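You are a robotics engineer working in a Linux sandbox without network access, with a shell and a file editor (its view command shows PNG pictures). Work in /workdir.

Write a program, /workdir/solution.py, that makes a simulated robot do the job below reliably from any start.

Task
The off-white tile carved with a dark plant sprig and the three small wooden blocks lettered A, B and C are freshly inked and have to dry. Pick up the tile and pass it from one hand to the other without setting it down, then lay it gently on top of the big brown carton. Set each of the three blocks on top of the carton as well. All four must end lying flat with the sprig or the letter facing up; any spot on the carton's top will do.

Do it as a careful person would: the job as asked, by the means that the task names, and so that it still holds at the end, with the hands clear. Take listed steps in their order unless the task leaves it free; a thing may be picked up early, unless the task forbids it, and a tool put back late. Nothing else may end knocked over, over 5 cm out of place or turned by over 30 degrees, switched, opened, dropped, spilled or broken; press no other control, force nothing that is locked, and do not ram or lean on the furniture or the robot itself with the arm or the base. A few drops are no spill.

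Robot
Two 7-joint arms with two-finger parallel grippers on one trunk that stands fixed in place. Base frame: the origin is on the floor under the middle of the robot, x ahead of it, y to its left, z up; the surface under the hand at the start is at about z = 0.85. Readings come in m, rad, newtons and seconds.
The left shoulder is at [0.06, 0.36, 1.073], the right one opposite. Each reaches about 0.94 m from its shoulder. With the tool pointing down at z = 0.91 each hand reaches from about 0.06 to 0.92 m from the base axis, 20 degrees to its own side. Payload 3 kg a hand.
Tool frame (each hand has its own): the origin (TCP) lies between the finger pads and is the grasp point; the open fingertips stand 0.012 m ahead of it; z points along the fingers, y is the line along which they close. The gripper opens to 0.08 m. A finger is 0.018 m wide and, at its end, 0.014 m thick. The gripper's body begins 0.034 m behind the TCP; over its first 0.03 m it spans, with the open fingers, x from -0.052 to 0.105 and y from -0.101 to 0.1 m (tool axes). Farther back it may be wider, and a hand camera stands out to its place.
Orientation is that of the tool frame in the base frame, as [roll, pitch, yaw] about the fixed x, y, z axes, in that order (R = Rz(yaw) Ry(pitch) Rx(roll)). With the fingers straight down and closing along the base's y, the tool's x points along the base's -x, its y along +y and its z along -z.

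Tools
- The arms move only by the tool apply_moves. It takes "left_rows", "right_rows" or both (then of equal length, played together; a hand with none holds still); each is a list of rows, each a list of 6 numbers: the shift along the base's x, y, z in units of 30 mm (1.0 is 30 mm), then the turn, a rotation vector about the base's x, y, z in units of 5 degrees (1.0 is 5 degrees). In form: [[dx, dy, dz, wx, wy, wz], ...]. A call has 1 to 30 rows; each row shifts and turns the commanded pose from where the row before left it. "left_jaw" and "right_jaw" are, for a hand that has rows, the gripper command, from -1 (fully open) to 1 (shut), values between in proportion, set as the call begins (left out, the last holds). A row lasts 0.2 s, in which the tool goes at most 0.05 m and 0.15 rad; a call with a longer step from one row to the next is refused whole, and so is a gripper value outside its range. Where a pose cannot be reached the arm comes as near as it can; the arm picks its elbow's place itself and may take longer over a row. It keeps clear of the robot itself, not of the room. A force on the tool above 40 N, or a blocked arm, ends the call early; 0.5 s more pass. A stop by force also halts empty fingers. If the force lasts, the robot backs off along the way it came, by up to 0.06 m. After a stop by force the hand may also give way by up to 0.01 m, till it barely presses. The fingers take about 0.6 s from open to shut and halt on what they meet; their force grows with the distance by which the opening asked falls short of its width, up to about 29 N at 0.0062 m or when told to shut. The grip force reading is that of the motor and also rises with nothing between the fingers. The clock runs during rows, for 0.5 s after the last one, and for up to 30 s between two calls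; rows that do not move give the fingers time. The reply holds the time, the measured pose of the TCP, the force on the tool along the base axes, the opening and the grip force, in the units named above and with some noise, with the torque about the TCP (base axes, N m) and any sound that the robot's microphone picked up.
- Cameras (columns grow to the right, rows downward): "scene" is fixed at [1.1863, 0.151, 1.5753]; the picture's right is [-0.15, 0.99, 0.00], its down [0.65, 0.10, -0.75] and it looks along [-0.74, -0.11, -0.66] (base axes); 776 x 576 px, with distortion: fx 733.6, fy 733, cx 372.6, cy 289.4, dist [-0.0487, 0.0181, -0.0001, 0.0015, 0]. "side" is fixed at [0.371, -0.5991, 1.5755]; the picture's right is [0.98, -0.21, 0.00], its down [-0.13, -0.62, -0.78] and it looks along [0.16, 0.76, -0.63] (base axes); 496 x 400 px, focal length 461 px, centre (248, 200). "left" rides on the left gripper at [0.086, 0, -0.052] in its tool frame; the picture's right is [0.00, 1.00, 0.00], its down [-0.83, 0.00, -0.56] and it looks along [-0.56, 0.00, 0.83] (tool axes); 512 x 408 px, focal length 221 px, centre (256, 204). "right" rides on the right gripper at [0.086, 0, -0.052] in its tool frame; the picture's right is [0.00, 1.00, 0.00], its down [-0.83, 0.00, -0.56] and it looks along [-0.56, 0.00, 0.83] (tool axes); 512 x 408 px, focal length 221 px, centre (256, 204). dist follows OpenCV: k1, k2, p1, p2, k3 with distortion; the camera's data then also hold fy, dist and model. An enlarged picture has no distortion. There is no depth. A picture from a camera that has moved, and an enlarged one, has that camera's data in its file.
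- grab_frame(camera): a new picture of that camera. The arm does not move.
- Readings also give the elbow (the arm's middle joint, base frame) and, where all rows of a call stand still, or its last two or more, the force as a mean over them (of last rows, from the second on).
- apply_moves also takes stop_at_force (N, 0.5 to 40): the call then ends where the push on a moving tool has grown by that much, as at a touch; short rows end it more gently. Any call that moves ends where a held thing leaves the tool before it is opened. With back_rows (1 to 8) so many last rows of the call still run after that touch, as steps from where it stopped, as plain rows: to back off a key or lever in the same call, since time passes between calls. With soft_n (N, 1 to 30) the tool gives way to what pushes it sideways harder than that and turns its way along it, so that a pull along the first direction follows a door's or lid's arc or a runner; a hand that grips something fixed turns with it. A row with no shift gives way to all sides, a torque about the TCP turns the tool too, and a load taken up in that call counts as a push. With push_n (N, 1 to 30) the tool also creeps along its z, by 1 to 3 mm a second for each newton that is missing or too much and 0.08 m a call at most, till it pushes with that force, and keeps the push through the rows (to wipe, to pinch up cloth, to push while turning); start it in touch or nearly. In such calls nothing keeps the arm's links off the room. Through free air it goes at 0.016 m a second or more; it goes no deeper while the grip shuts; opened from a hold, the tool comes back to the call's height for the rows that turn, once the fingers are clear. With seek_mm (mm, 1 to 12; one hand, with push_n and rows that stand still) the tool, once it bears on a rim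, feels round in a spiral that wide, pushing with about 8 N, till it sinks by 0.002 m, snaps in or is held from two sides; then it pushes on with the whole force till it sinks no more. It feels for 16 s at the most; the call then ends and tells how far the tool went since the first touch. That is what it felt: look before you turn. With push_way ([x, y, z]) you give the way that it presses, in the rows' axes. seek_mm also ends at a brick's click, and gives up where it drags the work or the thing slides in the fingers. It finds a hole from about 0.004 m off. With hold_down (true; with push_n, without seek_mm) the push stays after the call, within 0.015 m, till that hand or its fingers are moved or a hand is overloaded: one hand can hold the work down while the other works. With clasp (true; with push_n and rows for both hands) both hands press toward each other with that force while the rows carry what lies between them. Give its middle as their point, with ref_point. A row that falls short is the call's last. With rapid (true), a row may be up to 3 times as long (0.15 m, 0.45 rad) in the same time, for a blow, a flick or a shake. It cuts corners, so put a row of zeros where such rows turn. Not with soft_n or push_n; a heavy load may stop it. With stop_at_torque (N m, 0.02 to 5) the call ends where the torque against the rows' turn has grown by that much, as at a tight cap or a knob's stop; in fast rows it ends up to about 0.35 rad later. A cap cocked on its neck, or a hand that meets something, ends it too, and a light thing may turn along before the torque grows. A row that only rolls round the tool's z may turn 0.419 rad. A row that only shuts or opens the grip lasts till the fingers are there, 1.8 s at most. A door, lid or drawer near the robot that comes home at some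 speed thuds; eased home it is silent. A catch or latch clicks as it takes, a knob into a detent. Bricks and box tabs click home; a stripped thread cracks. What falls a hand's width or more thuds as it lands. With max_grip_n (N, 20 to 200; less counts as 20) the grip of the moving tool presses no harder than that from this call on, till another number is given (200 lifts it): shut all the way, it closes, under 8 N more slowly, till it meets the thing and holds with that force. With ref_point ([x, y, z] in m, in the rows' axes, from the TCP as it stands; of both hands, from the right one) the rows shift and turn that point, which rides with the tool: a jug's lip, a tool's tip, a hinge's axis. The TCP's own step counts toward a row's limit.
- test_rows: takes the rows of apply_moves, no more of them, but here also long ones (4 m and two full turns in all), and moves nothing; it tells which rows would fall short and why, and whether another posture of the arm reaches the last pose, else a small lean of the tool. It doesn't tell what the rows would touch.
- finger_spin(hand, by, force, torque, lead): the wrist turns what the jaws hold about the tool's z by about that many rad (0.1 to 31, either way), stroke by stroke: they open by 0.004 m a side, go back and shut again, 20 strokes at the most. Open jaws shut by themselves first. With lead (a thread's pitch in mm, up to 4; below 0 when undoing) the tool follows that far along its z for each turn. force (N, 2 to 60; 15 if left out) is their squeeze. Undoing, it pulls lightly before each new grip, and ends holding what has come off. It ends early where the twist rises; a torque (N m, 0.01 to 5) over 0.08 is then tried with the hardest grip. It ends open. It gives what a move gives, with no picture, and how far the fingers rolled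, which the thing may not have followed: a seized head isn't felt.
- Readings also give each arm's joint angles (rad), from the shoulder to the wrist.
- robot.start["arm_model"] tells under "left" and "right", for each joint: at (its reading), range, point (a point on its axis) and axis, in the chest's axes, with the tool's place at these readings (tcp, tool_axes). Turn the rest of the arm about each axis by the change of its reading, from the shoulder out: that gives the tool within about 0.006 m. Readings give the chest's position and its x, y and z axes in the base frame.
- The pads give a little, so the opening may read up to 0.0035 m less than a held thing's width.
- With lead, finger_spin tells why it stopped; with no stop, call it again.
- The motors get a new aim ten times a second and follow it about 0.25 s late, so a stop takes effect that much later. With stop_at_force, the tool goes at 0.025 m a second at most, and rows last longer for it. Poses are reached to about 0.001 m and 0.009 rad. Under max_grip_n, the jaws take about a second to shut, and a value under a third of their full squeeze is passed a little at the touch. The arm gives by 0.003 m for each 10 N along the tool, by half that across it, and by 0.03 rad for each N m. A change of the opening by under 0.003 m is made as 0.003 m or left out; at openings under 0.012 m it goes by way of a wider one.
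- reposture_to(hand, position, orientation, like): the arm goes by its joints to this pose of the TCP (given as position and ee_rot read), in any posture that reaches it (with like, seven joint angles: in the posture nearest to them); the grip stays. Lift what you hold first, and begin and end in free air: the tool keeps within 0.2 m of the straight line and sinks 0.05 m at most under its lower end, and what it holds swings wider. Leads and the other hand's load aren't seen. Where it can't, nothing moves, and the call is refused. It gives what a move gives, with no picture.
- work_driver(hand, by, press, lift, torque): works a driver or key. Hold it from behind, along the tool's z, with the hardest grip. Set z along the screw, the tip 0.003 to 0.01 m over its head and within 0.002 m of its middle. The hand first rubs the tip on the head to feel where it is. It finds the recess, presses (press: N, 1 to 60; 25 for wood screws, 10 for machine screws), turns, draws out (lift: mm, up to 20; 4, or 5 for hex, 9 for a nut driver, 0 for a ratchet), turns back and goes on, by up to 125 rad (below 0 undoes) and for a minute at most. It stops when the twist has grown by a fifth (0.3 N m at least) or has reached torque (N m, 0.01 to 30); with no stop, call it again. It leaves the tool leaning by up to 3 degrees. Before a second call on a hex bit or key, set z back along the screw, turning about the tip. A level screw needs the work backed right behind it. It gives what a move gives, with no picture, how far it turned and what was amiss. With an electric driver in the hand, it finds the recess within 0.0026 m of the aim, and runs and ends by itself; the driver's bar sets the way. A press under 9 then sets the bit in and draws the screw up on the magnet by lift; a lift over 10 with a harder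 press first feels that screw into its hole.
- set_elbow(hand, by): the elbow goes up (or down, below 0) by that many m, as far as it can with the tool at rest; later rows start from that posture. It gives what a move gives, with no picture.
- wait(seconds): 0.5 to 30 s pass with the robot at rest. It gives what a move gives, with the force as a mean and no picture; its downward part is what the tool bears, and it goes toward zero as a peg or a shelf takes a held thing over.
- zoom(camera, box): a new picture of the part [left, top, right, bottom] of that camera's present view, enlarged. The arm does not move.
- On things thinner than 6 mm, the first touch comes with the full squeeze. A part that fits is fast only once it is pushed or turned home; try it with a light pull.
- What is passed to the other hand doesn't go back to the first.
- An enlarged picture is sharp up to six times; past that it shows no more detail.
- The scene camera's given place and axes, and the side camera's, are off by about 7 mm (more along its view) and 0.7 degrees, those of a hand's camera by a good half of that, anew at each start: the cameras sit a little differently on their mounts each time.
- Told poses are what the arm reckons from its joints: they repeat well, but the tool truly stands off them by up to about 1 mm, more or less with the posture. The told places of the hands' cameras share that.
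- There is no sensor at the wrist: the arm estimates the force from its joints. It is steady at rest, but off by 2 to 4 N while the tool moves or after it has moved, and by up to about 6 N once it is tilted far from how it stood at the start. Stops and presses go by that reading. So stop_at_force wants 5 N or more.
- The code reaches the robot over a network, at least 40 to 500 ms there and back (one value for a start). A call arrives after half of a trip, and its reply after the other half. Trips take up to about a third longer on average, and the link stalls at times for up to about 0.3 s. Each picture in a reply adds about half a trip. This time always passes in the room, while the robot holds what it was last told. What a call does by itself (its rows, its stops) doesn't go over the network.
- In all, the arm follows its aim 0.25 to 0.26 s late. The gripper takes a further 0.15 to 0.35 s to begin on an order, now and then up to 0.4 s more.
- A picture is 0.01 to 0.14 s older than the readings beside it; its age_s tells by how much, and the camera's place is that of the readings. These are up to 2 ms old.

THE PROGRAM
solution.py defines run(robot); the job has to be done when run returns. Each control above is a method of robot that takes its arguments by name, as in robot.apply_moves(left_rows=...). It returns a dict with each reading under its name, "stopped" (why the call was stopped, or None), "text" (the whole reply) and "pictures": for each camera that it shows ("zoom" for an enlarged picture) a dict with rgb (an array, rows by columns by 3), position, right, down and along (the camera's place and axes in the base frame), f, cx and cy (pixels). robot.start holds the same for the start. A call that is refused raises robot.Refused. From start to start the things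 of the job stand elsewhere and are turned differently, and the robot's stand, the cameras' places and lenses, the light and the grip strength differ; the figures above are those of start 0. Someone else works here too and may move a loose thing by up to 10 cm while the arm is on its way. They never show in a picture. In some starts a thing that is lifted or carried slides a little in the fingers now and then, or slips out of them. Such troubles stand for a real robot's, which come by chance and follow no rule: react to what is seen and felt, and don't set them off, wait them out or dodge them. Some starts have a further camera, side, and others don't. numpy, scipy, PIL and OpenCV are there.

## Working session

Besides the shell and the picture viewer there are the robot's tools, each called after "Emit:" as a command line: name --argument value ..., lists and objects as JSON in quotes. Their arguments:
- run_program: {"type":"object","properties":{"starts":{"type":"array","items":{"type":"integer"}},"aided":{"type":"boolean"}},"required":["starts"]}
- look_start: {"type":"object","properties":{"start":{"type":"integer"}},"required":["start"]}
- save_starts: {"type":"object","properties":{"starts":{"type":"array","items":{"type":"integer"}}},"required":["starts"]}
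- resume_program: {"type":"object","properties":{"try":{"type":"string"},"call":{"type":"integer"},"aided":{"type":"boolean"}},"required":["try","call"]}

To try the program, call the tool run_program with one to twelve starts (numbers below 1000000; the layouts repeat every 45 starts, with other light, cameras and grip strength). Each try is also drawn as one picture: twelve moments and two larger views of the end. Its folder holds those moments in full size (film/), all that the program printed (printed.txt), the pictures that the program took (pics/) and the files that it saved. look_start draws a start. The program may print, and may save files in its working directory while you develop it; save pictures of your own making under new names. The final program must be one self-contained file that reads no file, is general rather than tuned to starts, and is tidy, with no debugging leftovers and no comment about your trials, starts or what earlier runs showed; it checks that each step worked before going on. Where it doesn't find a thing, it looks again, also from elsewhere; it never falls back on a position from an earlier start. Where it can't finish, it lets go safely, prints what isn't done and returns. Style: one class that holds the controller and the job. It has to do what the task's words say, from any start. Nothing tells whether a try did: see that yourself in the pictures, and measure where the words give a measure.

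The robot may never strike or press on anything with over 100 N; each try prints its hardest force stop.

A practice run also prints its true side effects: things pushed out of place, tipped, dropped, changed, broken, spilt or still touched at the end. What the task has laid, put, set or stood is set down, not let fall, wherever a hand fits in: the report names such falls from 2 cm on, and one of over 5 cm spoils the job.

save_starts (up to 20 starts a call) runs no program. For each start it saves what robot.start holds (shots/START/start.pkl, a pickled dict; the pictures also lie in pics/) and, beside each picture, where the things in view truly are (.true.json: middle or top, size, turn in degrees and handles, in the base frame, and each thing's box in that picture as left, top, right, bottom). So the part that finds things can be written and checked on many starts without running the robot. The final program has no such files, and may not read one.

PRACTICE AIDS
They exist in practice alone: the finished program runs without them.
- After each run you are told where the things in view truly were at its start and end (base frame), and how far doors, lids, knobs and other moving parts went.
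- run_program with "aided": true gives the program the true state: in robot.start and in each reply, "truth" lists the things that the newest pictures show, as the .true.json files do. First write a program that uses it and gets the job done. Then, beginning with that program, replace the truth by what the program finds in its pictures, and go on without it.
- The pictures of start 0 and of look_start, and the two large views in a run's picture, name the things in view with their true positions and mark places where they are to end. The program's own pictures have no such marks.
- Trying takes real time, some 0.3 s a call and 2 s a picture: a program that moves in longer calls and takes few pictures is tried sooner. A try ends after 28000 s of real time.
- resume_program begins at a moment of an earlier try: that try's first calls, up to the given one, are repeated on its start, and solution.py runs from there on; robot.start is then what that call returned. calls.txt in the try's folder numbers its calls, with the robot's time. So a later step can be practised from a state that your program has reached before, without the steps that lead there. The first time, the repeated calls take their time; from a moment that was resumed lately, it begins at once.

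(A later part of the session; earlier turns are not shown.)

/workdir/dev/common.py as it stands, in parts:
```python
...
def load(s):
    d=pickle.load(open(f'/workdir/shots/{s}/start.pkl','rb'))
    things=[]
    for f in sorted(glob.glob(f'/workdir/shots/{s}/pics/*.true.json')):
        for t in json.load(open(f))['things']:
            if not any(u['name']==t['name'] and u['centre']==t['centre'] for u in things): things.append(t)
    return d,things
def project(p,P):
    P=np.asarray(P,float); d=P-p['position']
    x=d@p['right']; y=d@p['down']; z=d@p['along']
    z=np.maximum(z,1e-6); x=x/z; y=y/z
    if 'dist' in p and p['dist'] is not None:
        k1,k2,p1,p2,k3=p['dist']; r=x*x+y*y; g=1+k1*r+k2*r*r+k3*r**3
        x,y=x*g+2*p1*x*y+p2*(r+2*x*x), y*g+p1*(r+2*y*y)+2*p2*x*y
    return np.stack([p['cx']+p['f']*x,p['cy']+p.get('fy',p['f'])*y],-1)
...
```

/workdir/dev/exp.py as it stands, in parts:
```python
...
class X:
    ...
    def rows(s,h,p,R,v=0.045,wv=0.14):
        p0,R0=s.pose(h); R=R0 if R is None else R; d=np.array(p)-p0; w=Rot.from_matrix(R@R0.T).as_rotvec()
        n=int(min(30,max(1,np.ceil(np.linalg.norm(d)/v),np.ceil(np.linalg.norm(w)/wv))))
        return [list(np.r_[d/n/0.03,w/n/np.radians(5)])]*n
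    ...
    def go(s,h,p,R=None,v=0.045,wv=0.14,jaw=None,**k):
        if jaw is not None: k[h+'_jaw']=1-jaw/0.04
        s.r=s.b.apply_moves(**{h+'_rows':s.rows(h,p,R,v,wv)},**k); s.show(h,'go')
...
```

View /workdir/dev/o.png

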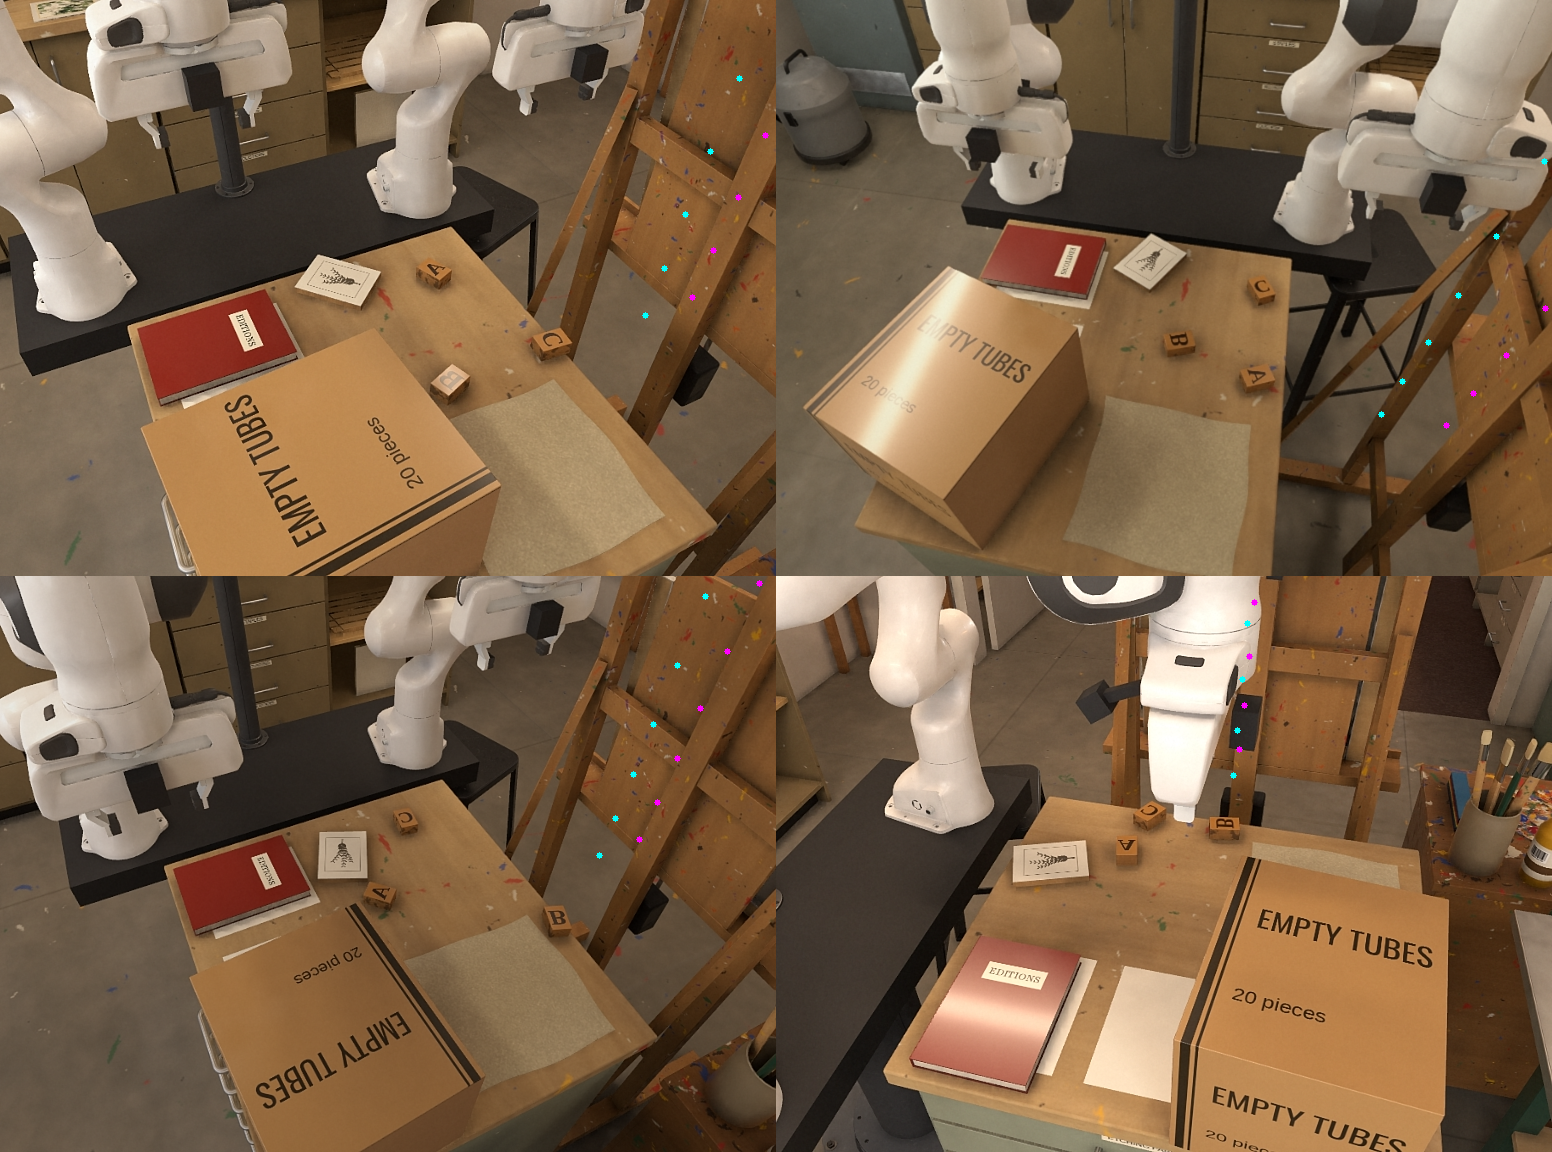

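```bash
cd /workdir/dev; cat > core.py <<'E'
from collections import namedtuple
import numpy as np
from scipy.spatial.transform import Rotation
from common import load
Box = namedtuple("Box", "centre size yaw")
rad=np.radians
UP=np.array([0,0,1.])
def heading(yaw): 
    yaw=np.asarray(yaw,float); return np.stack([np.cos(yaw),np.sin(yaw),0*yaw],-1)
def down(yaw,tilt=0): return (Rotation.from_euler('z',yaw)*Rotation.from_euler('y',tilt)).as_matrix()@np.diag([-1,1,-1])
def level(yaw,flip,pitch=0):
    z=heading(yaw)*np.cos(pitch)-UP*np.sin(pitch); x=flip*heading(yaw+np.pi/2); return np.stack([x,np.cross(z,x),z],1)
def chain(model,q):
    turn=np.tile(np.eye(3),(len(q),1,1)); shift=np.zeros((len(q),3)); points=[];axes=[]
    for i,(point,axis) in enumerate(zip(model['point'],model['axis'])):
        points.append(turn@point+shift); axes.append(turn@axis)
        turn=turn@Rotation.from_rotvec(np.outer(q[:,i]-model['at'][i],axis)).as_matrix()
        shift=points[-1]-turn@point
    return turn@model['tcp']+shift,turn@model['tool_axes'].T,np.stack(points,1),np.stack(axes,1)
HAND=np.array([[0,y,z,0.03] for y in (-0.074,-0.037,0,0.037,0.074) for z in (-0.062,-0.08)]+[[-0.03,0,-0.058,0.026],[0.082,0,-0.057,0.028],[0.045,0,-0.075,0.02],[0,0,-0.12,0.048],[-0.045,0,-0.125,0.04],[0,0,-0.17,0.048],[0,0,-0.235,0.052]])
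def balls(model,q):
    p,R,P,A=chain(model,q)
    fore=A[:,4]*np.sign(((P[:,4]-P[:,3])*A[:,4]).sum(1))[:,None]
    upper=P[:,2]-P[:,1]
    arm=[(P[:,1]+0.45*upper,0.065),(P[:,1]+0.75*upper,0.065),(P[:,3]+0.055*A[:,3],0.065),(P[:,3]-0.055*A[:,3],0.065),
         (P[:,4]-0.31*fore,0.062),(P[:,4]-0.23*fore,0.06),(P[:,4]-0.15*fore+0.05*A[:,5],0.05),(P[:,4]-0.075*fore+0.08*A[:,5],0.045),(P[:,4]+0.07*A[:,5],0.06),(P[:,4],0.058)]
    c=np.concatenate([np.stack([a for a,_ in arm],1),p[:,None]+HAND[:,:3]@R.transpose(0,2,1)],1)
    return c,np.r_[[r for _,r in arm],HAND[:,3]]
def gap_box(c,box):
    d=np.abs((c-box.centre)@Rotation.from_euler('z',box.yaw).as_matrix())-np.array(box.size)/2
    return np.linalg.norm(np.maximum(d,0),axis=-1)+np.minimum(d.max(-1),0)
def follow(model,q,goals,boxes=()):
    q=np.array(q); n=len(q); lo,hi=model['range'].T
    margin=np.full(n,9.); clear=np.full(n,9.); ok=np.ones(n,bool)
    p0,R0,_,_=chain(model,q)
    for p1,R1 in goals:
        w=Rotation.from_matrix(R1@R0.transpose(0,2,1)).as_rotvec()
        steps=int(max(1,np.linalg.norm(p1-p0,axis=1).max()/0.02,np.linalg.norm(w,axis=1).max()/0.07))+1
        for s in np.arange(1,steps+1)/steps:
            pt=p0+s*(p1-p0); Rt=Rotation.from_rotvec(w*s).as_matrix()@R0; qs=q
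            for it in range(2):
                p,R,P,A=chain(model,q)
                e=np.c_[pt-p,0.15*np.cross(R,Rt,axis=1).sum(2)]
                J=np.concatenate([np.cross(A,p[:,None]-P),0.3*A],2)
                q=np.clip(q+(J@np.linalg.solve(J.transpose(0,2,1)@J+1e-4*np.eye(6),e[...,None]))[...,0],lo,hi)
            ok&=(np.linalg.norm(e,axis=1)<0.003)&(np.abs(q-qs).max(1)<0.3)
            margin=np.minimum(margin,np.minimum(np.minimum(q-lo,hi-q).min(1),q[:,3]-0.47))
            c,r=balls(model,q)
            for b in boxes: clear=np.minimum(clear,(gap_box(c,b)-r).min(1))
        p0,R0=np.broadcast_to(p1,p0.shape),np.broadcast_to(R1,R0.shape)
    return q,np.where(ok,margin,-1),clear
d,T=load(0); chest=np.array(d['chest position'])
M={}
for h in ('left','right'):
    m={k:np.array(v,float) for k,v in d['arm_model'][h].items()}; m['point']+=chest; m['tcp']+=chest; m['axis']/=np.linalg.norm(m['axis'],axis=1)[:,None]; M[h]=m
np.set_printoptions(precision=2,suppress=True,linewidth=200)
E
cat > t2.py <<'E'
from core import *
import itertools,time
table=Box(np.array([0.62,0,0.425]),(0.66,0.62,0.85),0); wall=Box(np.array([0.8,0.73,1]),(1.0,0.5,2),0); stand=Box(np.array([-0.025,0,0.7]),(0.37,0.98,0.08),0)
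carton=Box(np.array([0.78,-0.16,0.95]),(0.28,0.24,0.2),0)
B=[table,wall,stand,carton]
qr,m,c=follow(M['right'],M['right']['at'][None],[(np.array([0.22,0.1,1.05]),level(0,-1)),(np.array([0.22,0.1,0.856]),level(0,-1)),(np.array([0.27,0.1,0.856]),level(0,-1)),(np.array([0.27,0.1,1.03]),level(0,-1))],B)
print(qr,m,c)
print('right hand: margin by yaw')
yaws=list(range(-30,100,15))
print(' '*22,yaws)
for x,y,z in itertools.product([0.36,0.44,0.52],[0.0,0.1,0.2],[1.03,1.12]):
    n=len(yaws); q,m,c=follow(M['right'],np.repeat(qr,n,0),[(np.array([x,y,z]),np.array([level(rad(a),-1) for a in yaws]))],B)
    print((x,y,z),np.where(c>0,m,-2))
yaws=list(range(-150,20,15))
for flip in (1,-1):
  print('left hand flip',flip,yaws)
  for x,y,z in itertools.product([0.42,0.50,0.58],[0.1,0.2],[1.03,1.12]):
    n=len(yaws); R=np.array([level(rad(a),flip) for a in yaws]); p=np.array([x,y,z])
    V=np.array([level(rad(a),flip,rad(90)) for a in yaws])
    best=None
    for mid in (rad(45),):
        q,m,c=follow(M['left'],np.repeat(M['left']['at'][None],n,0),[(np.array([0.45,0.25,1.2]),down(mid)),(np.array([0.45,0.25,1.2]),V),(p-0.06*R[:,:,2],R),(p,R)],B)
    print((x,y,z),np.where(c>0,m,-2))
E
time python3 t2.py
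```

```text
[[ 0.57  0.27  1.03  2.41 -1.69  1.76  0.96]] [0.59] [0.01]
right hand: margin by yaw
                       [-30, -15, 0, 15, 30, 45, 60, 75, 90]
(0.36, 0.0, 1.03) [ 0.63  0.53  0.37  0.27  0.21 -1.   -1.   -1.   -1.  ]
(0.36, 0.0, 1.12) [ 0.63  0.52  0.38  0.3   0.28 -1.   -1.   -1.   -1.  ]
(0.36, 0.1, 1.03) [ 0.65  0.64  0.63  0.53  0.46  0.07 -1.   -1.   -1.  ]
(0.36, 0.1, 1.12) [ 0.65  0.64  0.63  0.55  0.49  0.08 -1.   -1.   -1.  ]
(0.36, 0.2, 1.03) [ 0.66  0.65  0.65  0.64  0.47  0.14 -1.   -1.   -1.  ]
(0.36, 0.2, 1.12) [ 0.66  0.65  0.64  0.64  0.61  0.24 -1.   -1.   -1.  ]
(0.44, 0.0, 1.03) [ 0.63  0.59  0.47  0.39  0.12 -1.   -1.   -1.   -1.  ]
(0.44, 0.0, 1.12) [ 0.63  0.58  0.49  0.42  0.14 -1.   -1.   -1.   -1.  ]
(0.44, 0.1, 1.03) [ 0.65  0.64  0.63  0.59  0.26 -1.   -1.   -1.   -1.  ]
(0.44, 0.1, 1.12) [ 0.65  0.64  0.63  0.59  0.35 -1.   -1.   -1.   -1.  ]
(0.44, 0.2, 1.03) [ 0.66  0.65  0.65  0.59  0.32 -1.   -1.   -1.   -1.  ]
(0.44, 0.2, 1.12) [ 0.66  0.65  0.64  0.64  0.45  0.07 -1.   -1.   -1.  ]
(0.52, 0.0, 1.03) [ 0.63  0.61  0.55  0.34 -1.   -1.   -1.   -1.   -1.  ]
(0.52, 0.0, 1.12) [ 0.63  0.61  0.55  0.43 -1.   -1.   -1.   -1.   -1.  ]
(0.52, 0.1, 1.03) [ 0.65  0.64  0.63  0.44  0.1  -1.   -1.   -1.   -1.  ]
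(0.52, 0.1, 1.12) [ 0.65  0.64  0.63  0.56  0.19 -1.   -1.   -1.   -1.  ]
(0.52, 0.2, 1.03) [ 0.66  0.65  0.65  0.47  0.2  -1.   -1.   -1.   -1.  ]
(0.52, 0.2, 1.12) [ 0.66  0.65  0.64  0.59  0.32 -1.   -1.   -1.   -1.  ]
left hand flip 1 [-150, -135, -120, -105, -90, -75, -60, -45, -30, -15, 0, 15]
(0.42, 0.1, 1.03) [-2.   -1.   -1.   -1.   -1.   -1.   -1.   -1.   -1.   -1.   -1.    0.11]
(0.42, 0.1, 1.12) [-1.   -1.   -1.   -1.   -1.   -1.   -1.   -1.   -1.   -1.   -1.    0.17]
(0.42, 0.2, 1.03) [-2. -2. -2. -2. -2. -2. -2. -2. -2. -2. -2. -1.]
(0.42, 0.2, 1.12) [-2. -2. -2. -2. -2. -2. -2. -2. -1. -1. -1. -1.]
(0.5, 0.1, 1.03) [-2. -1. -1. -1. -1. -1. -1. -2. -1. -1. -1. -1.]
(0.5, 0.1, 1.12) [-1. -1. -1. -1. -1. -1. -1. -1. -1. -1. -1. -1.]
(0.5, 0.2, 1.03) [-2. -2. -2. -2. -2. -2. -2. -2. -2. -2. -1. -1.]
(0.5, 0.2, 1.12) [-2. -2. -2. -2. -2. -2. -2. -1. -2. -1. -1. -1.]
(0.58, 0.1, 1.03) [-2. -1. -1. -1. -1. -1. -1. -2. -2. -1. -1. -1.]
(0.58, 0.1, 1.12) [-2. -1. -1. -1. -1. -1. -1. -1. -1. -1. -1. -1.]
(0.58, 0.2, 1.03) [-2. -2. -2. -2. -2. -2. -2. -2. -2. -1. -1. -1.]
(0.58, 0.2, 1.12) [-2. -2. -2. -2. -2. -2. -2. -1. -2. -1. -1. -1.]
left hand flip -1 [-150, -135, -120, -105, -90, -75, -60, -45, -30, -15, 0, 15]
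(0.42, 0.1, 1.03) [ 0.8   0.8   0.69  0.5   0.32 -1.   -1.   -2.   -1.   -1.   -1.   -1.  ]
(0.42, 0.1, 1.12) [ 0.8   0.8   0.69  0.5   0.32  0.14 -1.   -2.   -1.   -1.   -1.   -1.  ]
(0.42, 0.2, 1.03) [-2. -2. -2. -2. -2. -2. -2. -2. -2. -1. -1. -1.]
(0.42, 0.2, 1.12) [-2. -2. -2. -2. -2. -2. -2. -2. -2. -1. -1. -1.]
(0.5, 0.1, 1.03) [ 0.8   0.8   0.8   0.72  0.53  0.36 -1.   -1.   -2.   -1.   -1.   -1.  ]
(0.5, 0.1, 1.12) [ 0.72  0.8   0.8   0.76  0.57  0.38  0.26 -1.   -1.   -1.   -1.   -1.  ]
(0.5, 0.2, 1.03) [-2. -2. -2. -2. -2. -2. -2. -1. -2. -1. -1. -1.]
(0.5, 0.2, 1.12) [-2. -2. -2. -2. -2. -2. -2. -1. -2. -1. -1. -1.]
(0.58, 0.1, 1.03) [-1.    0.8   0.8   0.8   0.68  0.54 -1.   -1.   -2.   -2.   -1.   -1.  ]
(0.58, 0.1, 1.12) [-1.    0.79  0.8   0.8   0.75  0.59  0.47 -1.   -2.   -1.   -1.   -1.  ]
(0.58, 0.2, 1.03) [-2. -2. -2. -2. -2. -2. -2. -1. -2. -2. -1. -1.]
(0.58, 0.2, 1.12) [-2. -2. -2. -2. -2. -2. -2. -1. -2. -1. -1. -1.]
real	0m3.403s
user	0m3.414s
sys	0m0.096s
```

```bash
cd /workdir/dev; cat >> core.py <<'E'
def layout(s):
    d,T=load(s); g=lambda n:[Box(np.array(t['centre']),tuple(t['size']),rad(t['yaw'])) for t in T if t['name']==n]
    bk=g('edition book'); pa=[t for t in T if t['name']=='etching paper']
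    return g('lino block')[0],g('stock carton')[0],g('type block'),bk
E
cat > t3.py <<'E'
from core import *
import itertools,time
table=Box(np.array([0.62,0,0.425]),(0.66,0.62,0.85),0); wall=Box(np.array([0.8,0.73,1]),(1.0,0.5,2),0); stand=Box(np.array([-0.025,0,0.7]),(0.37,0.98,0.08),0)
R=level(rad(-120),-1); p=np.array([0.47,0.10,1.10])
ql,m,c=follow(M['left'],M['left']['at'][None],[(p-0.06*R[:,2],R),(p,R)],[table,wall]); print(ql,m,c)
for s in range(45):
    tile,carton,blocks,bk=layout(s); B=[table,carton]
    C=[]
    for k in range(4):
        n=carton.yaw+k*np.pi/2; half=carton.size[k%2]/2; w=carton.size[1-k%2]/2
        if heading(n)@np.array([-0.6,0.8,0])<0.1: continue
        for u in np.linspace(-(w-0.065),w-0.065,5):
            for off in (-30,-15,0,15,30):
                e=carton.centre+heading(n)*half+heading(n+np.pi/2)*u; e[2]=1.056
                yaw=n+np.pi+rad(off); C.append((e-0.022*heading(yaw),level(yaw,-1),np.degrees((yaw+np.pi)%(2*np.pi)-np.pi),off,u))
    P=np.array([c[0] for c in C]); RR=np.array([c[1] for c in C])
    q,m,c=follow(M['left'],np.repeat(ql,len(C),0),[(P+0.04*UP,RR),(P,RR),(P+0.035*RR[:,:,2]+0.012*UP,RR)],[table])
    out=[]
    for off in (0,15,30):
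        sc=np.where(np.array([abs(c[3])==off for c in C]),m,-3); i=sc.argmax(); out.append(f'off{C[i][3]:3d} m={m[i]:5.2f} yaw={C[i][2]:5.0f} p={P[i,:2]}')
    print(s,carton.centre[:2],' | '.join(out))
E
time python3 t3.py
```

```text
[[ 0.27  0.16 -0.17  2.18  1.29  1.89 -0.82]] [0.8] [-0.01]
0 [ 0.73 -0.13] off  0 m= 0.87 yaw=  -86 p=[0.76 0.02] | off-15 m= 0.87 yaw= -101 p=[0.73 0.02] | off-30 m= 0.87 yaw= -116 p=[0.66 0.01]
1 [ 0.78 -0.17] off  0 m= 0.87 yaw=  -94 p=[ 0.72 -0.02] | off 15 m= 0.87 yaw=  -79 p=[ 0.75 -0.02] | off 30 m= 0.72 yaw=  -64 p=[ 0.82 -0.03]
2 [ 0.78 -0.14] off  0 m= 0.87 yaw=  -82 p=[ 0.76 -0.  ] | off-15 m= 0.87 yaw=  -97 p=[ 0.73 -0.01] | off-30 m= 0.78 yaw= -112 p=[ 0.7  -0.01]
3 [ 0.82 -0.17] off  0 m= 0.66 yaw=  -98 p=[ 0.76 -0.02] | off 15 m= 0.87 yaw=  -83 p=[ 0.76 -0.02] | off 30 m= 0.78 yaw=  -68 p=[ 0.79 -0.03]
4 [ 0.84 -0.18] off  0 m= 0.73 yaw=  -87 p=[ 0.78 -0.02] | off 15 m= 0.84 yaw=  -72 p=[ 0.77 -0.03] | off 30 m= 0.62 yaw=  -57 p=[ 0.82 -0.02]
5 [ 0.72 -0.15] off  0 m= 0.87 yaw=  -90 p=[ 0.72 -0.  ] | off-15 m= 0.87 yaw= -105 p=[ 0.69 -0.  ] | off-30 m= 0.83 yaw= -120 p=[ 0.66 -0.01]
6 [ 0.7  -0.14] off  0 m= 0.87 yaw=  -89 p=[0.76 0.02] | off-15 m= 0.87 yaw= -104 p=[0.71 0.02] | off-30 m= 0.87 yaw= -119 p=[0.66 0.02]
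7 [ 0.82 -0.17] off  0 m= 0.87 yaw=  -85 p=[ 0.73 -0.04] | off 15 m= 0.79 yaw=  -70 p=[ 0.8  -0.03] | off 30 m= 0.58 yaw=  -55 p=[ 0.83 -0.03]
8 [ 0.83 -0.17] off  0 m= 0.43 yaw= -101 p=[ 0.78 -0.01] | off 15 m= 0.78 yaw=  -86 p=[ 0.78 -0.01] | off 30 m= 0.82 yaw=  -71 p=[ 0.77 -0.01]
9 [ 0.77 -0.15] off  0 m= 0.87 yaw=  -85 p=[0.75 0.01] | off-15 m= 0.87 yaw= -100 p=[0.73 0.01] | off-30 m= 0.67 yaw= -115 p=[0.71 0.  ]
10 [ 0.78 -0.16] off  0 m= 0.82 yaw=  -71 p=[ 0.8  -0.01] | off-15 m= 0.87 yaw=  -86 p=[ 0.74 -0.03] | off-30 m= 0.87 yaw= -101 p=[ 0.71 -0.04]
11 [ 0.77 -0.16] off  0 m= 0.85 yaw=  -72 p=[ 0.8 -0. ] | off-15 m= 0.87 yaw=  -87 p=[ 0.73 -0.03] | off-30 m= 0.87 yaw= -102 p=[ 0.7  -0.04]
12 [ 0.81 -0.17] off  0 m= 0.83 yaw=  -91 p=[ 0.76 -0.  ] | off 15 m= 0.87 yaw=  -76 p=[ 0.78 -0.  ] | off 30 m= 0.69 yaw=  -61 p=[ 0.81 -0.01]
13 [ 0.73 -0.17] off  0 m= 0.58 yaw= -111 p=[ 0.73 -0.  ] | off 15 m= 0.87 yaw=  -96 p=[0.73 0.  ] | off 30 m= 0.87 yaw=  -81 p=[ 0.75 -0.01]
14 [ 0.8  -0.15] off  0 m= 0.86 yaw=  -75 p=[ 0.76 -0.01] | off-15 m= 0.87 yaw=  -90 p=[ 0.73 -0.02] | off-30 m= 0.87 yaw= -105 p=[ 0.7  -0.03]
15 [ 0.82 -0.15] off  0 m= 0.87 yaw=  -90 p=[ 0.74 -0.01] | off 15 m= 0.87 yaw=  -75 p=[ 0.78 -0.01] | off 30 m= 0.67 yaw=  -60 p=[ 0.81 -0.01]
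16 [ 0.85 -0.16] off  0 m=-1.00 yaw=   -9 p=[ 0.72 -0.07] | off 15 m= 0.60 yaw=  -84 p=[0.82 0.01] | off 30 m= 0.81 yaw=  -69 p=[0.81 0.  ]
17 [ 0.71 -0.3 ] off  0 m=-1.00 yaw=  -39 p=[ 0.64 -0.15] | off-15 m= 0.13 yaw=  -54 p=[ 0.65 -0.15] | off-30 m= 0.54 yaw=  -69 p=[ 0.65 -0.14]
18 [ 0.82 -0.2 ] off  0 m= 0.87 yaw=  -83 p=[ 0.73 -0.07] | off 15 m= 0.73 yaw=  -68 p=[ 0.76 -0.07] | off 30 m= 0.49 yaw=  -53 p=[ 0.83 -0.06]
19 [ 0.87 -0.17] off  0 m=-1.00 yaw= -107 p=[ 0.98 -0.06] | off 15 m=-0.07 yaw=  -92 p=[ 0.83 -0.01] | off 30 m= 0.56 yaw=  -77 p=[ 0.83 -0.01]
20 [ 0.79 -0.16] off  0 m= 0.87 yaw=  -80 p=[0.77 0.  ] | off-15 m= 0.87 yaw=  -95 p=[ 0.74 -0.  ] | off-30 m= 0.69 yaw= -110 p=[ 0.72 -0.01]
21 [ 0.67 -0.3 ] off  0 m= 0.07 yaw=  -53 p=[ 0.61 -0.13] | off-15 m= 0.48 yaw=  -68 p=[ 0.62 -0.13] | off-30 m= 0.81 yaw=  -83 p=[ 0.62 -0.13]
22 [ 0.83 -0.12] off  0 m= 0.38 yaw= -100 p=[0.8  0.05] | off 15 m= 0.78 yaw=  -85 p=[0.8  0.05] | off 30 m= 0.86 yaw=  -70 p=[0.79 0.05]
23 [ 0.77 -0.17] off  0 m= 0.63 yaw= -108 p=[ 0.74 -0.01] | off 15 m= 0.87 yaw=  -93 p=[ 0.73 -0.01] | off 30 m= 0.87 yaw=  -78 p=[ 0.76 -0.02]
24 [ 0.82 -0.11] off  0 m= 0.86 yaw=  -95 p=[0.76 0.03] | off 15 m= 0.87 yaw=  -80 p=[0.79 0.03] | off 30 m= 0.79 yaw=  -65 p=[0.82 0.03]
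25 [ 0.87 -0.21] off  0 m= 0.49 yaw=  -89 p=[ 0.79 -0.07] | off 15 m= 0.73 yaw=  -74 p=[ 0.79 -0.07] | off 30 m= 0.58 yaw=  -59 p=[ 0.82 -0.07]
26 [ 0.8 -0.1] off  0 m= 0.87 yaw=  -86 p=[0.75 0.04] | off-15 m= 0.87 yaw= -101 p=[0.72 0.04] | off 30 m= 0.68 yaw=  -56 p=[0.85 0.05]
27 [ 0.71 -0.32] off  0 m=-1.00 yaw=  -36 p=[ 0.64 -0.17] | off-15 m= 0.01 yaw=  -51 p=[ 0.65 -0.17] | off-30 m= 0.45 yaw=  -66 p=[ 0.65 -0.17]
28 [ 0.87 -0.15] off  0 m= 0.62 yaw=  -90 p=[ 0.79 -0.01] | off 15 m= 0.85 yaw=  -75 p=[ 0.79 -0.01] | off 30 m= 0.68 yaw=  -60 p=[ 0.82 -0.01]
29 [ 0.76 -0.26] off  0 m=-1.00 yaw= -135 p=[ 0.91 -0.21] | off-15 m= 0.41 yaw=  -60 p=[ 0.69 -0.1 ] | off-30 m= 0.76 yaw=  -75 p=[ 0.69 -0.1 ]
30 [ 0.83 -0.16] off  0 m= 0.47 yaw= -100 p=[ 0.78 -0.01] | off 15 m= 0.80 yaw=  -85 p=[ 0.78 -0.01] | off 30 m= 0.81 yaw=  -70 p=[ 0.77 -0.01]
31 [ 0.82 -0.17] off  0 m= 0.49 yaw= -102 p=[ 0.77 -0.02] | off 15 m= 0.82 yaw=  -87 p=[ 0.77 -0.02] | off 30 m= 0.83 yaw=  -72 p=[ 0.76 -0.02]
32 [ 0.79 -0.17] off  0 m= 0.87 yaw=  -87 p=[ 0.74 -0.03] | off-15 m= 0.87 yaw= -102 p=[ 0.71 -0.03] | off 30 m= 0.59 yaw=  -57 p=[ 0.81 -0.02]
33 [ 0.82 -0.18] off  0 m=-1.00 yaw=  -22 p=[ 0.71 -0.05] | off 15 m=-0.05 yaw=  -97 p=[ 0.82 -0.  ] | off 30 m= 0.61 yaw=  -82 p=[ 0.82 -0.  ]
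34 [ 0.8  -0.08] off  0 m= 0.87 yaw=  -93 p=[0.77 0.07] | off 15 m= 0.87 yaw=  -78 p=[0.8  0.06] | off 30 m= 0.79 yaw=  -63 p=[0.83 0.06]
35 [ 0.77 -0.17] off  0 m= 0.56 yaw= -108 p=[ 0.75 -0.01] | off 15 m= 0.87 yaw=  -93 p=[ 0.74 -0.01] | off 30 m= 0.87 yaw=  -78 p=[ 0.77 -0.02]
36 [ 0.79 -0.17] off  0 m= 0.87 yaw=  -85 p=[ 0.74 -0.03] | off-15 m= 0.87 yaw= -100 p=[ 0.71 -0.04] | off 30 m= 0.55 yaw=  -55 p=[ 0.84 -0.03]
37 [ 0.71 -0.13] off  0 m= 0.87 yaw=  -86 p=[0.75 0.04] | off-15 m= 0.87 yaw= -101 p=[0.73 0.03] | off-30 m= 0.87 yaw= -116 p=[0.66 0.03]
38 [ 0.81 -0.08] off  0 m= 0.87 yaw=  -89 p=[0.77 0.06] | off 15 m= 0.87 yaw=  -74 p=[0.8  0.06] | off 30 m= 0.72 yaw=  -59 p=[0.83 0.06]
39 [ 0.78 -0.18] off  0 m= 0.87 yaw=  -95 p=[ 0.74 -0.01] | off 15 m= 0.87 yaw=  -80 p=[ 0.76 -0.01] | off 30 m= 0.76 yaw=  -65 p=[ 0.81 -0.02]
40 [ 0.82 -0.15] off  0 m= 0.87 yaw=  -90 p=[ 0.74 -0.01] | off 15 m= 0.87 yaw=  -75 p=[ 0.78 -0.01] | off 30 m= 0.67 yaw=  -60 p=[ 0.81 -0.01]
41 [ 0.71 -0.18] off  0 m= 0.87 yaw= -103 p=[ 0.7  -0.01] | off 15 m= 0.87 yaw=  -88 p=[ 0.74 -0.02] | off 30 m= 0.84 yaw=  -73 p=[ 0.77 -0.03]
42 [ 0.8  -0.12] off  0 m= 0.87 yaw=  -89 p=[0.77 0.04] | off 15 m= 0.87 yaw=  -74 p=[0.79 0.04] | off 30 m= 0.72 yaw=  -59 p=[0.84 0.04]
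43 [ 0.84 -0.18] off  0 m= 0.74 yaw=  -88 p=[ 0.78 -0.02] | off 15 m= 0.85 yaw=  -73 p=[ 0.77 -0.02] | off 30 m= 0.63 yaw=  -58 p=[ 0.82 -0.03]
44 [ 0.81 -0.17] off  0 m= 0.86 yaw=  -84 p=[ 0.72 -0.04] | off-15 m= 0.82 yaw=  -99 p=[ 0.73 -0.04] | off 30 m= 0.55 yaw=  -54 p=[ 0.82 -0.03]
real	0m5.254s
user	0m5.045s
sys	0m0.252s
```

```bash
cd /workdir/dev; cat > t4.py <<'E'
from common import *
ims=[]
for s in range(45):
    d,T=load(s); p=d['pictures']['left']
    for t in T:
        if t['name']=='type block':
            c=np.array(t['centre'])+[0,0,0.0115]; u=project(p,c)
            if not(15<u[0]<497 and 15<u[1]<260): continue
            a=np.radians(t['yaw']); ex=np.array([np.cos(a),np.sin(a),0]); ey=np.array([-np.sin(a),np.cos(a),0])
            g=np.arange(-60,60)*0.00075; P=c+g[None,:,None]*ex-g[:,None,None]*ey
            uv=project(p,P).astype(np.float32); ims.append(cv2.remap(p['rgb'],uv[...,0],uv[...,1],cv2.INTER_CUBIC))
print(len(ims))
ims=ims[:112]
while len(ims)%14: ims.append(ims[0]*0)
cv2.imwrite('o.png',np.vstack([np.hstack(ims[i:i+14]) for i in range(0,len(ims),14)])[...,::-1])
E
python3 t4.py
```

```text
121
```

View /workdir/dev/o.png

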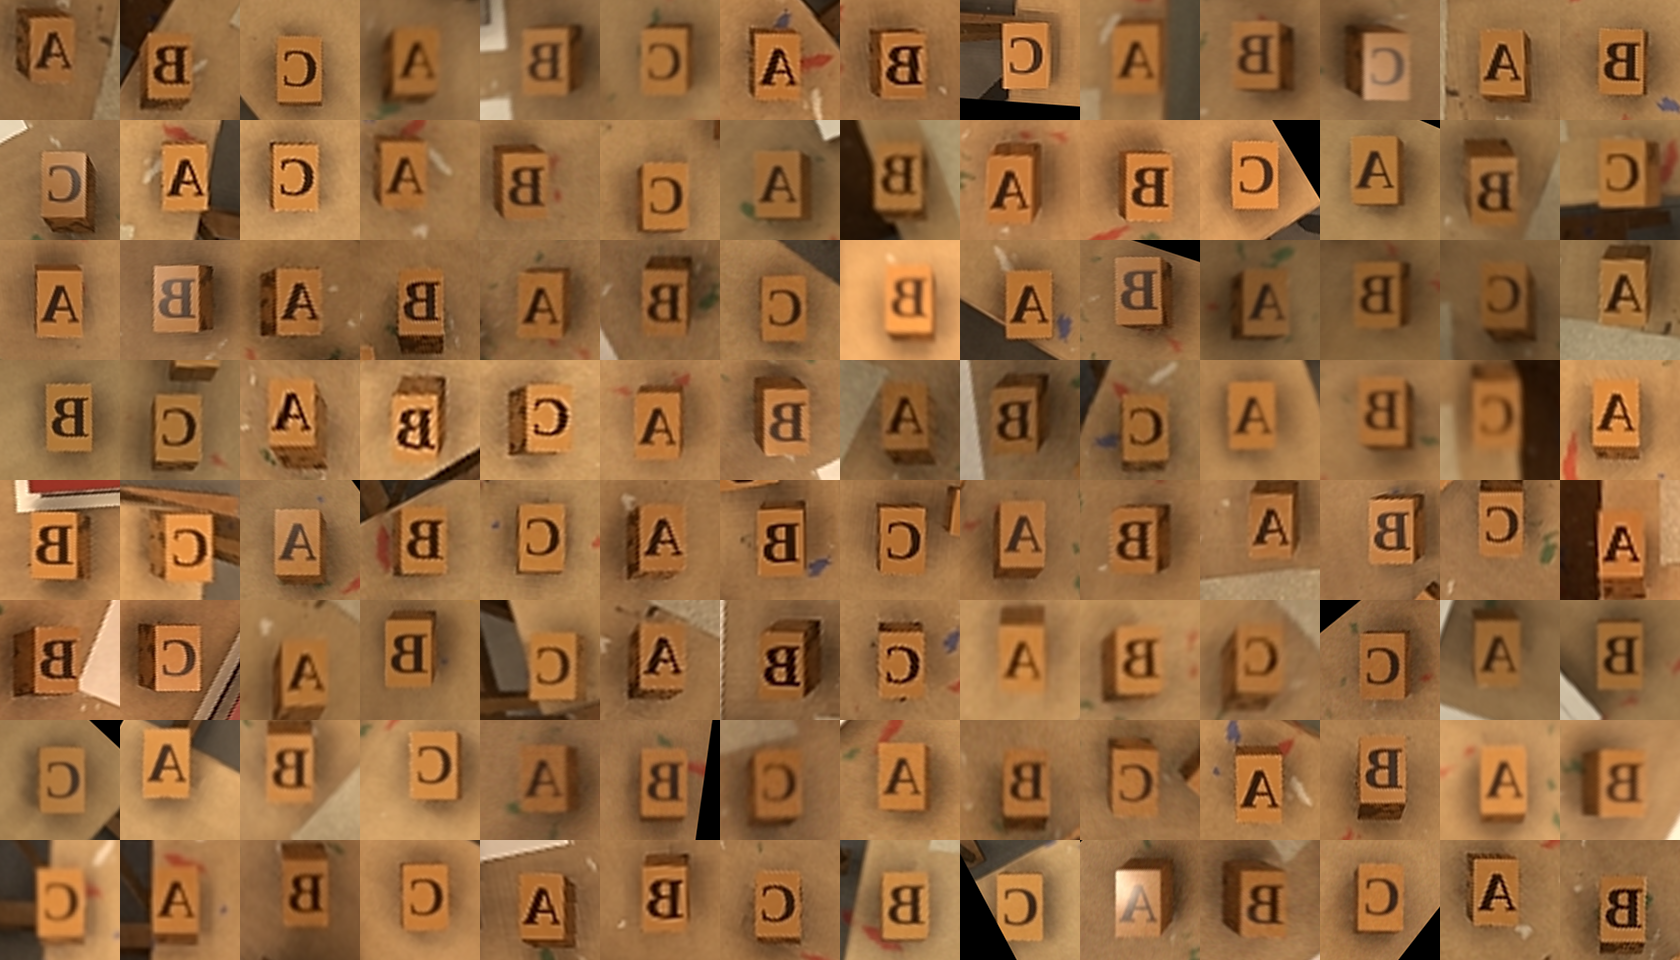

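```bash
cd /workdir; cat dev/exp.py > solution.py; cat >> solution.py <<'E'
def cam(c,yaw,tilt):
    R=down(rad(yaw),rad(tilt)); return np.array(c)-R@[0.086,0,-0.052],R
def both(x,L,Rr):
    a=x.rows('left',*L); b=x.rows('right',*Rr); n=max(len(a),len(b))
    a=[list(np.array(a[0])*len(a)/n)]*n; b=[list(np.array(b[0])*len(b)/n)]*n
    x.r=x.b.apply_moves(left_rows=a+[[0]*6],right_rows=b+[[0]*6])
def run(robot):
    x=X(robot); out=[]
    for L,Rr in [(cam((0.40,0.21,1.30),0,20),cam((0.50,-0.22,1.42),0,10)),(cam((0.55,0.16,1.25),0,25),cam((0.40,-0.30,1.33),15,0))]:
        both(x,L,Rr)
        for h in ('left','right'):
            out.append(robot.grab_frame(camera=h)['pictures'][h])
    pickle.dump(out,open('views.pkl','wb'))
    T=robot.start['truth']
    tile=[t for t in T if t['name']=='lino block'][0]
    if abs(tile['centre'][0]-0.42)+abs(tile['centre'][1]-0.078)<0.002:
        out=[]
        for t in T:
            if t['name'] in('lino block','type block'):
                c=np.array(t['centre']); c[2]+=t['size'][2]/2
                x.go('left',*cam(c+[0,0,0.2],0,20)); robot.wait(seconds=0.5)
                h=75 if t['name']=='lino block' else 40
                out.append((t,robot.zoom(camera='left',box=[256-h*1.255,149-h,256+h*1.255,149+h])['pictures']['zoom']))
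        pickle.dump(out,open('close.pkl','wb'))
E
```

```text
(no output)
```

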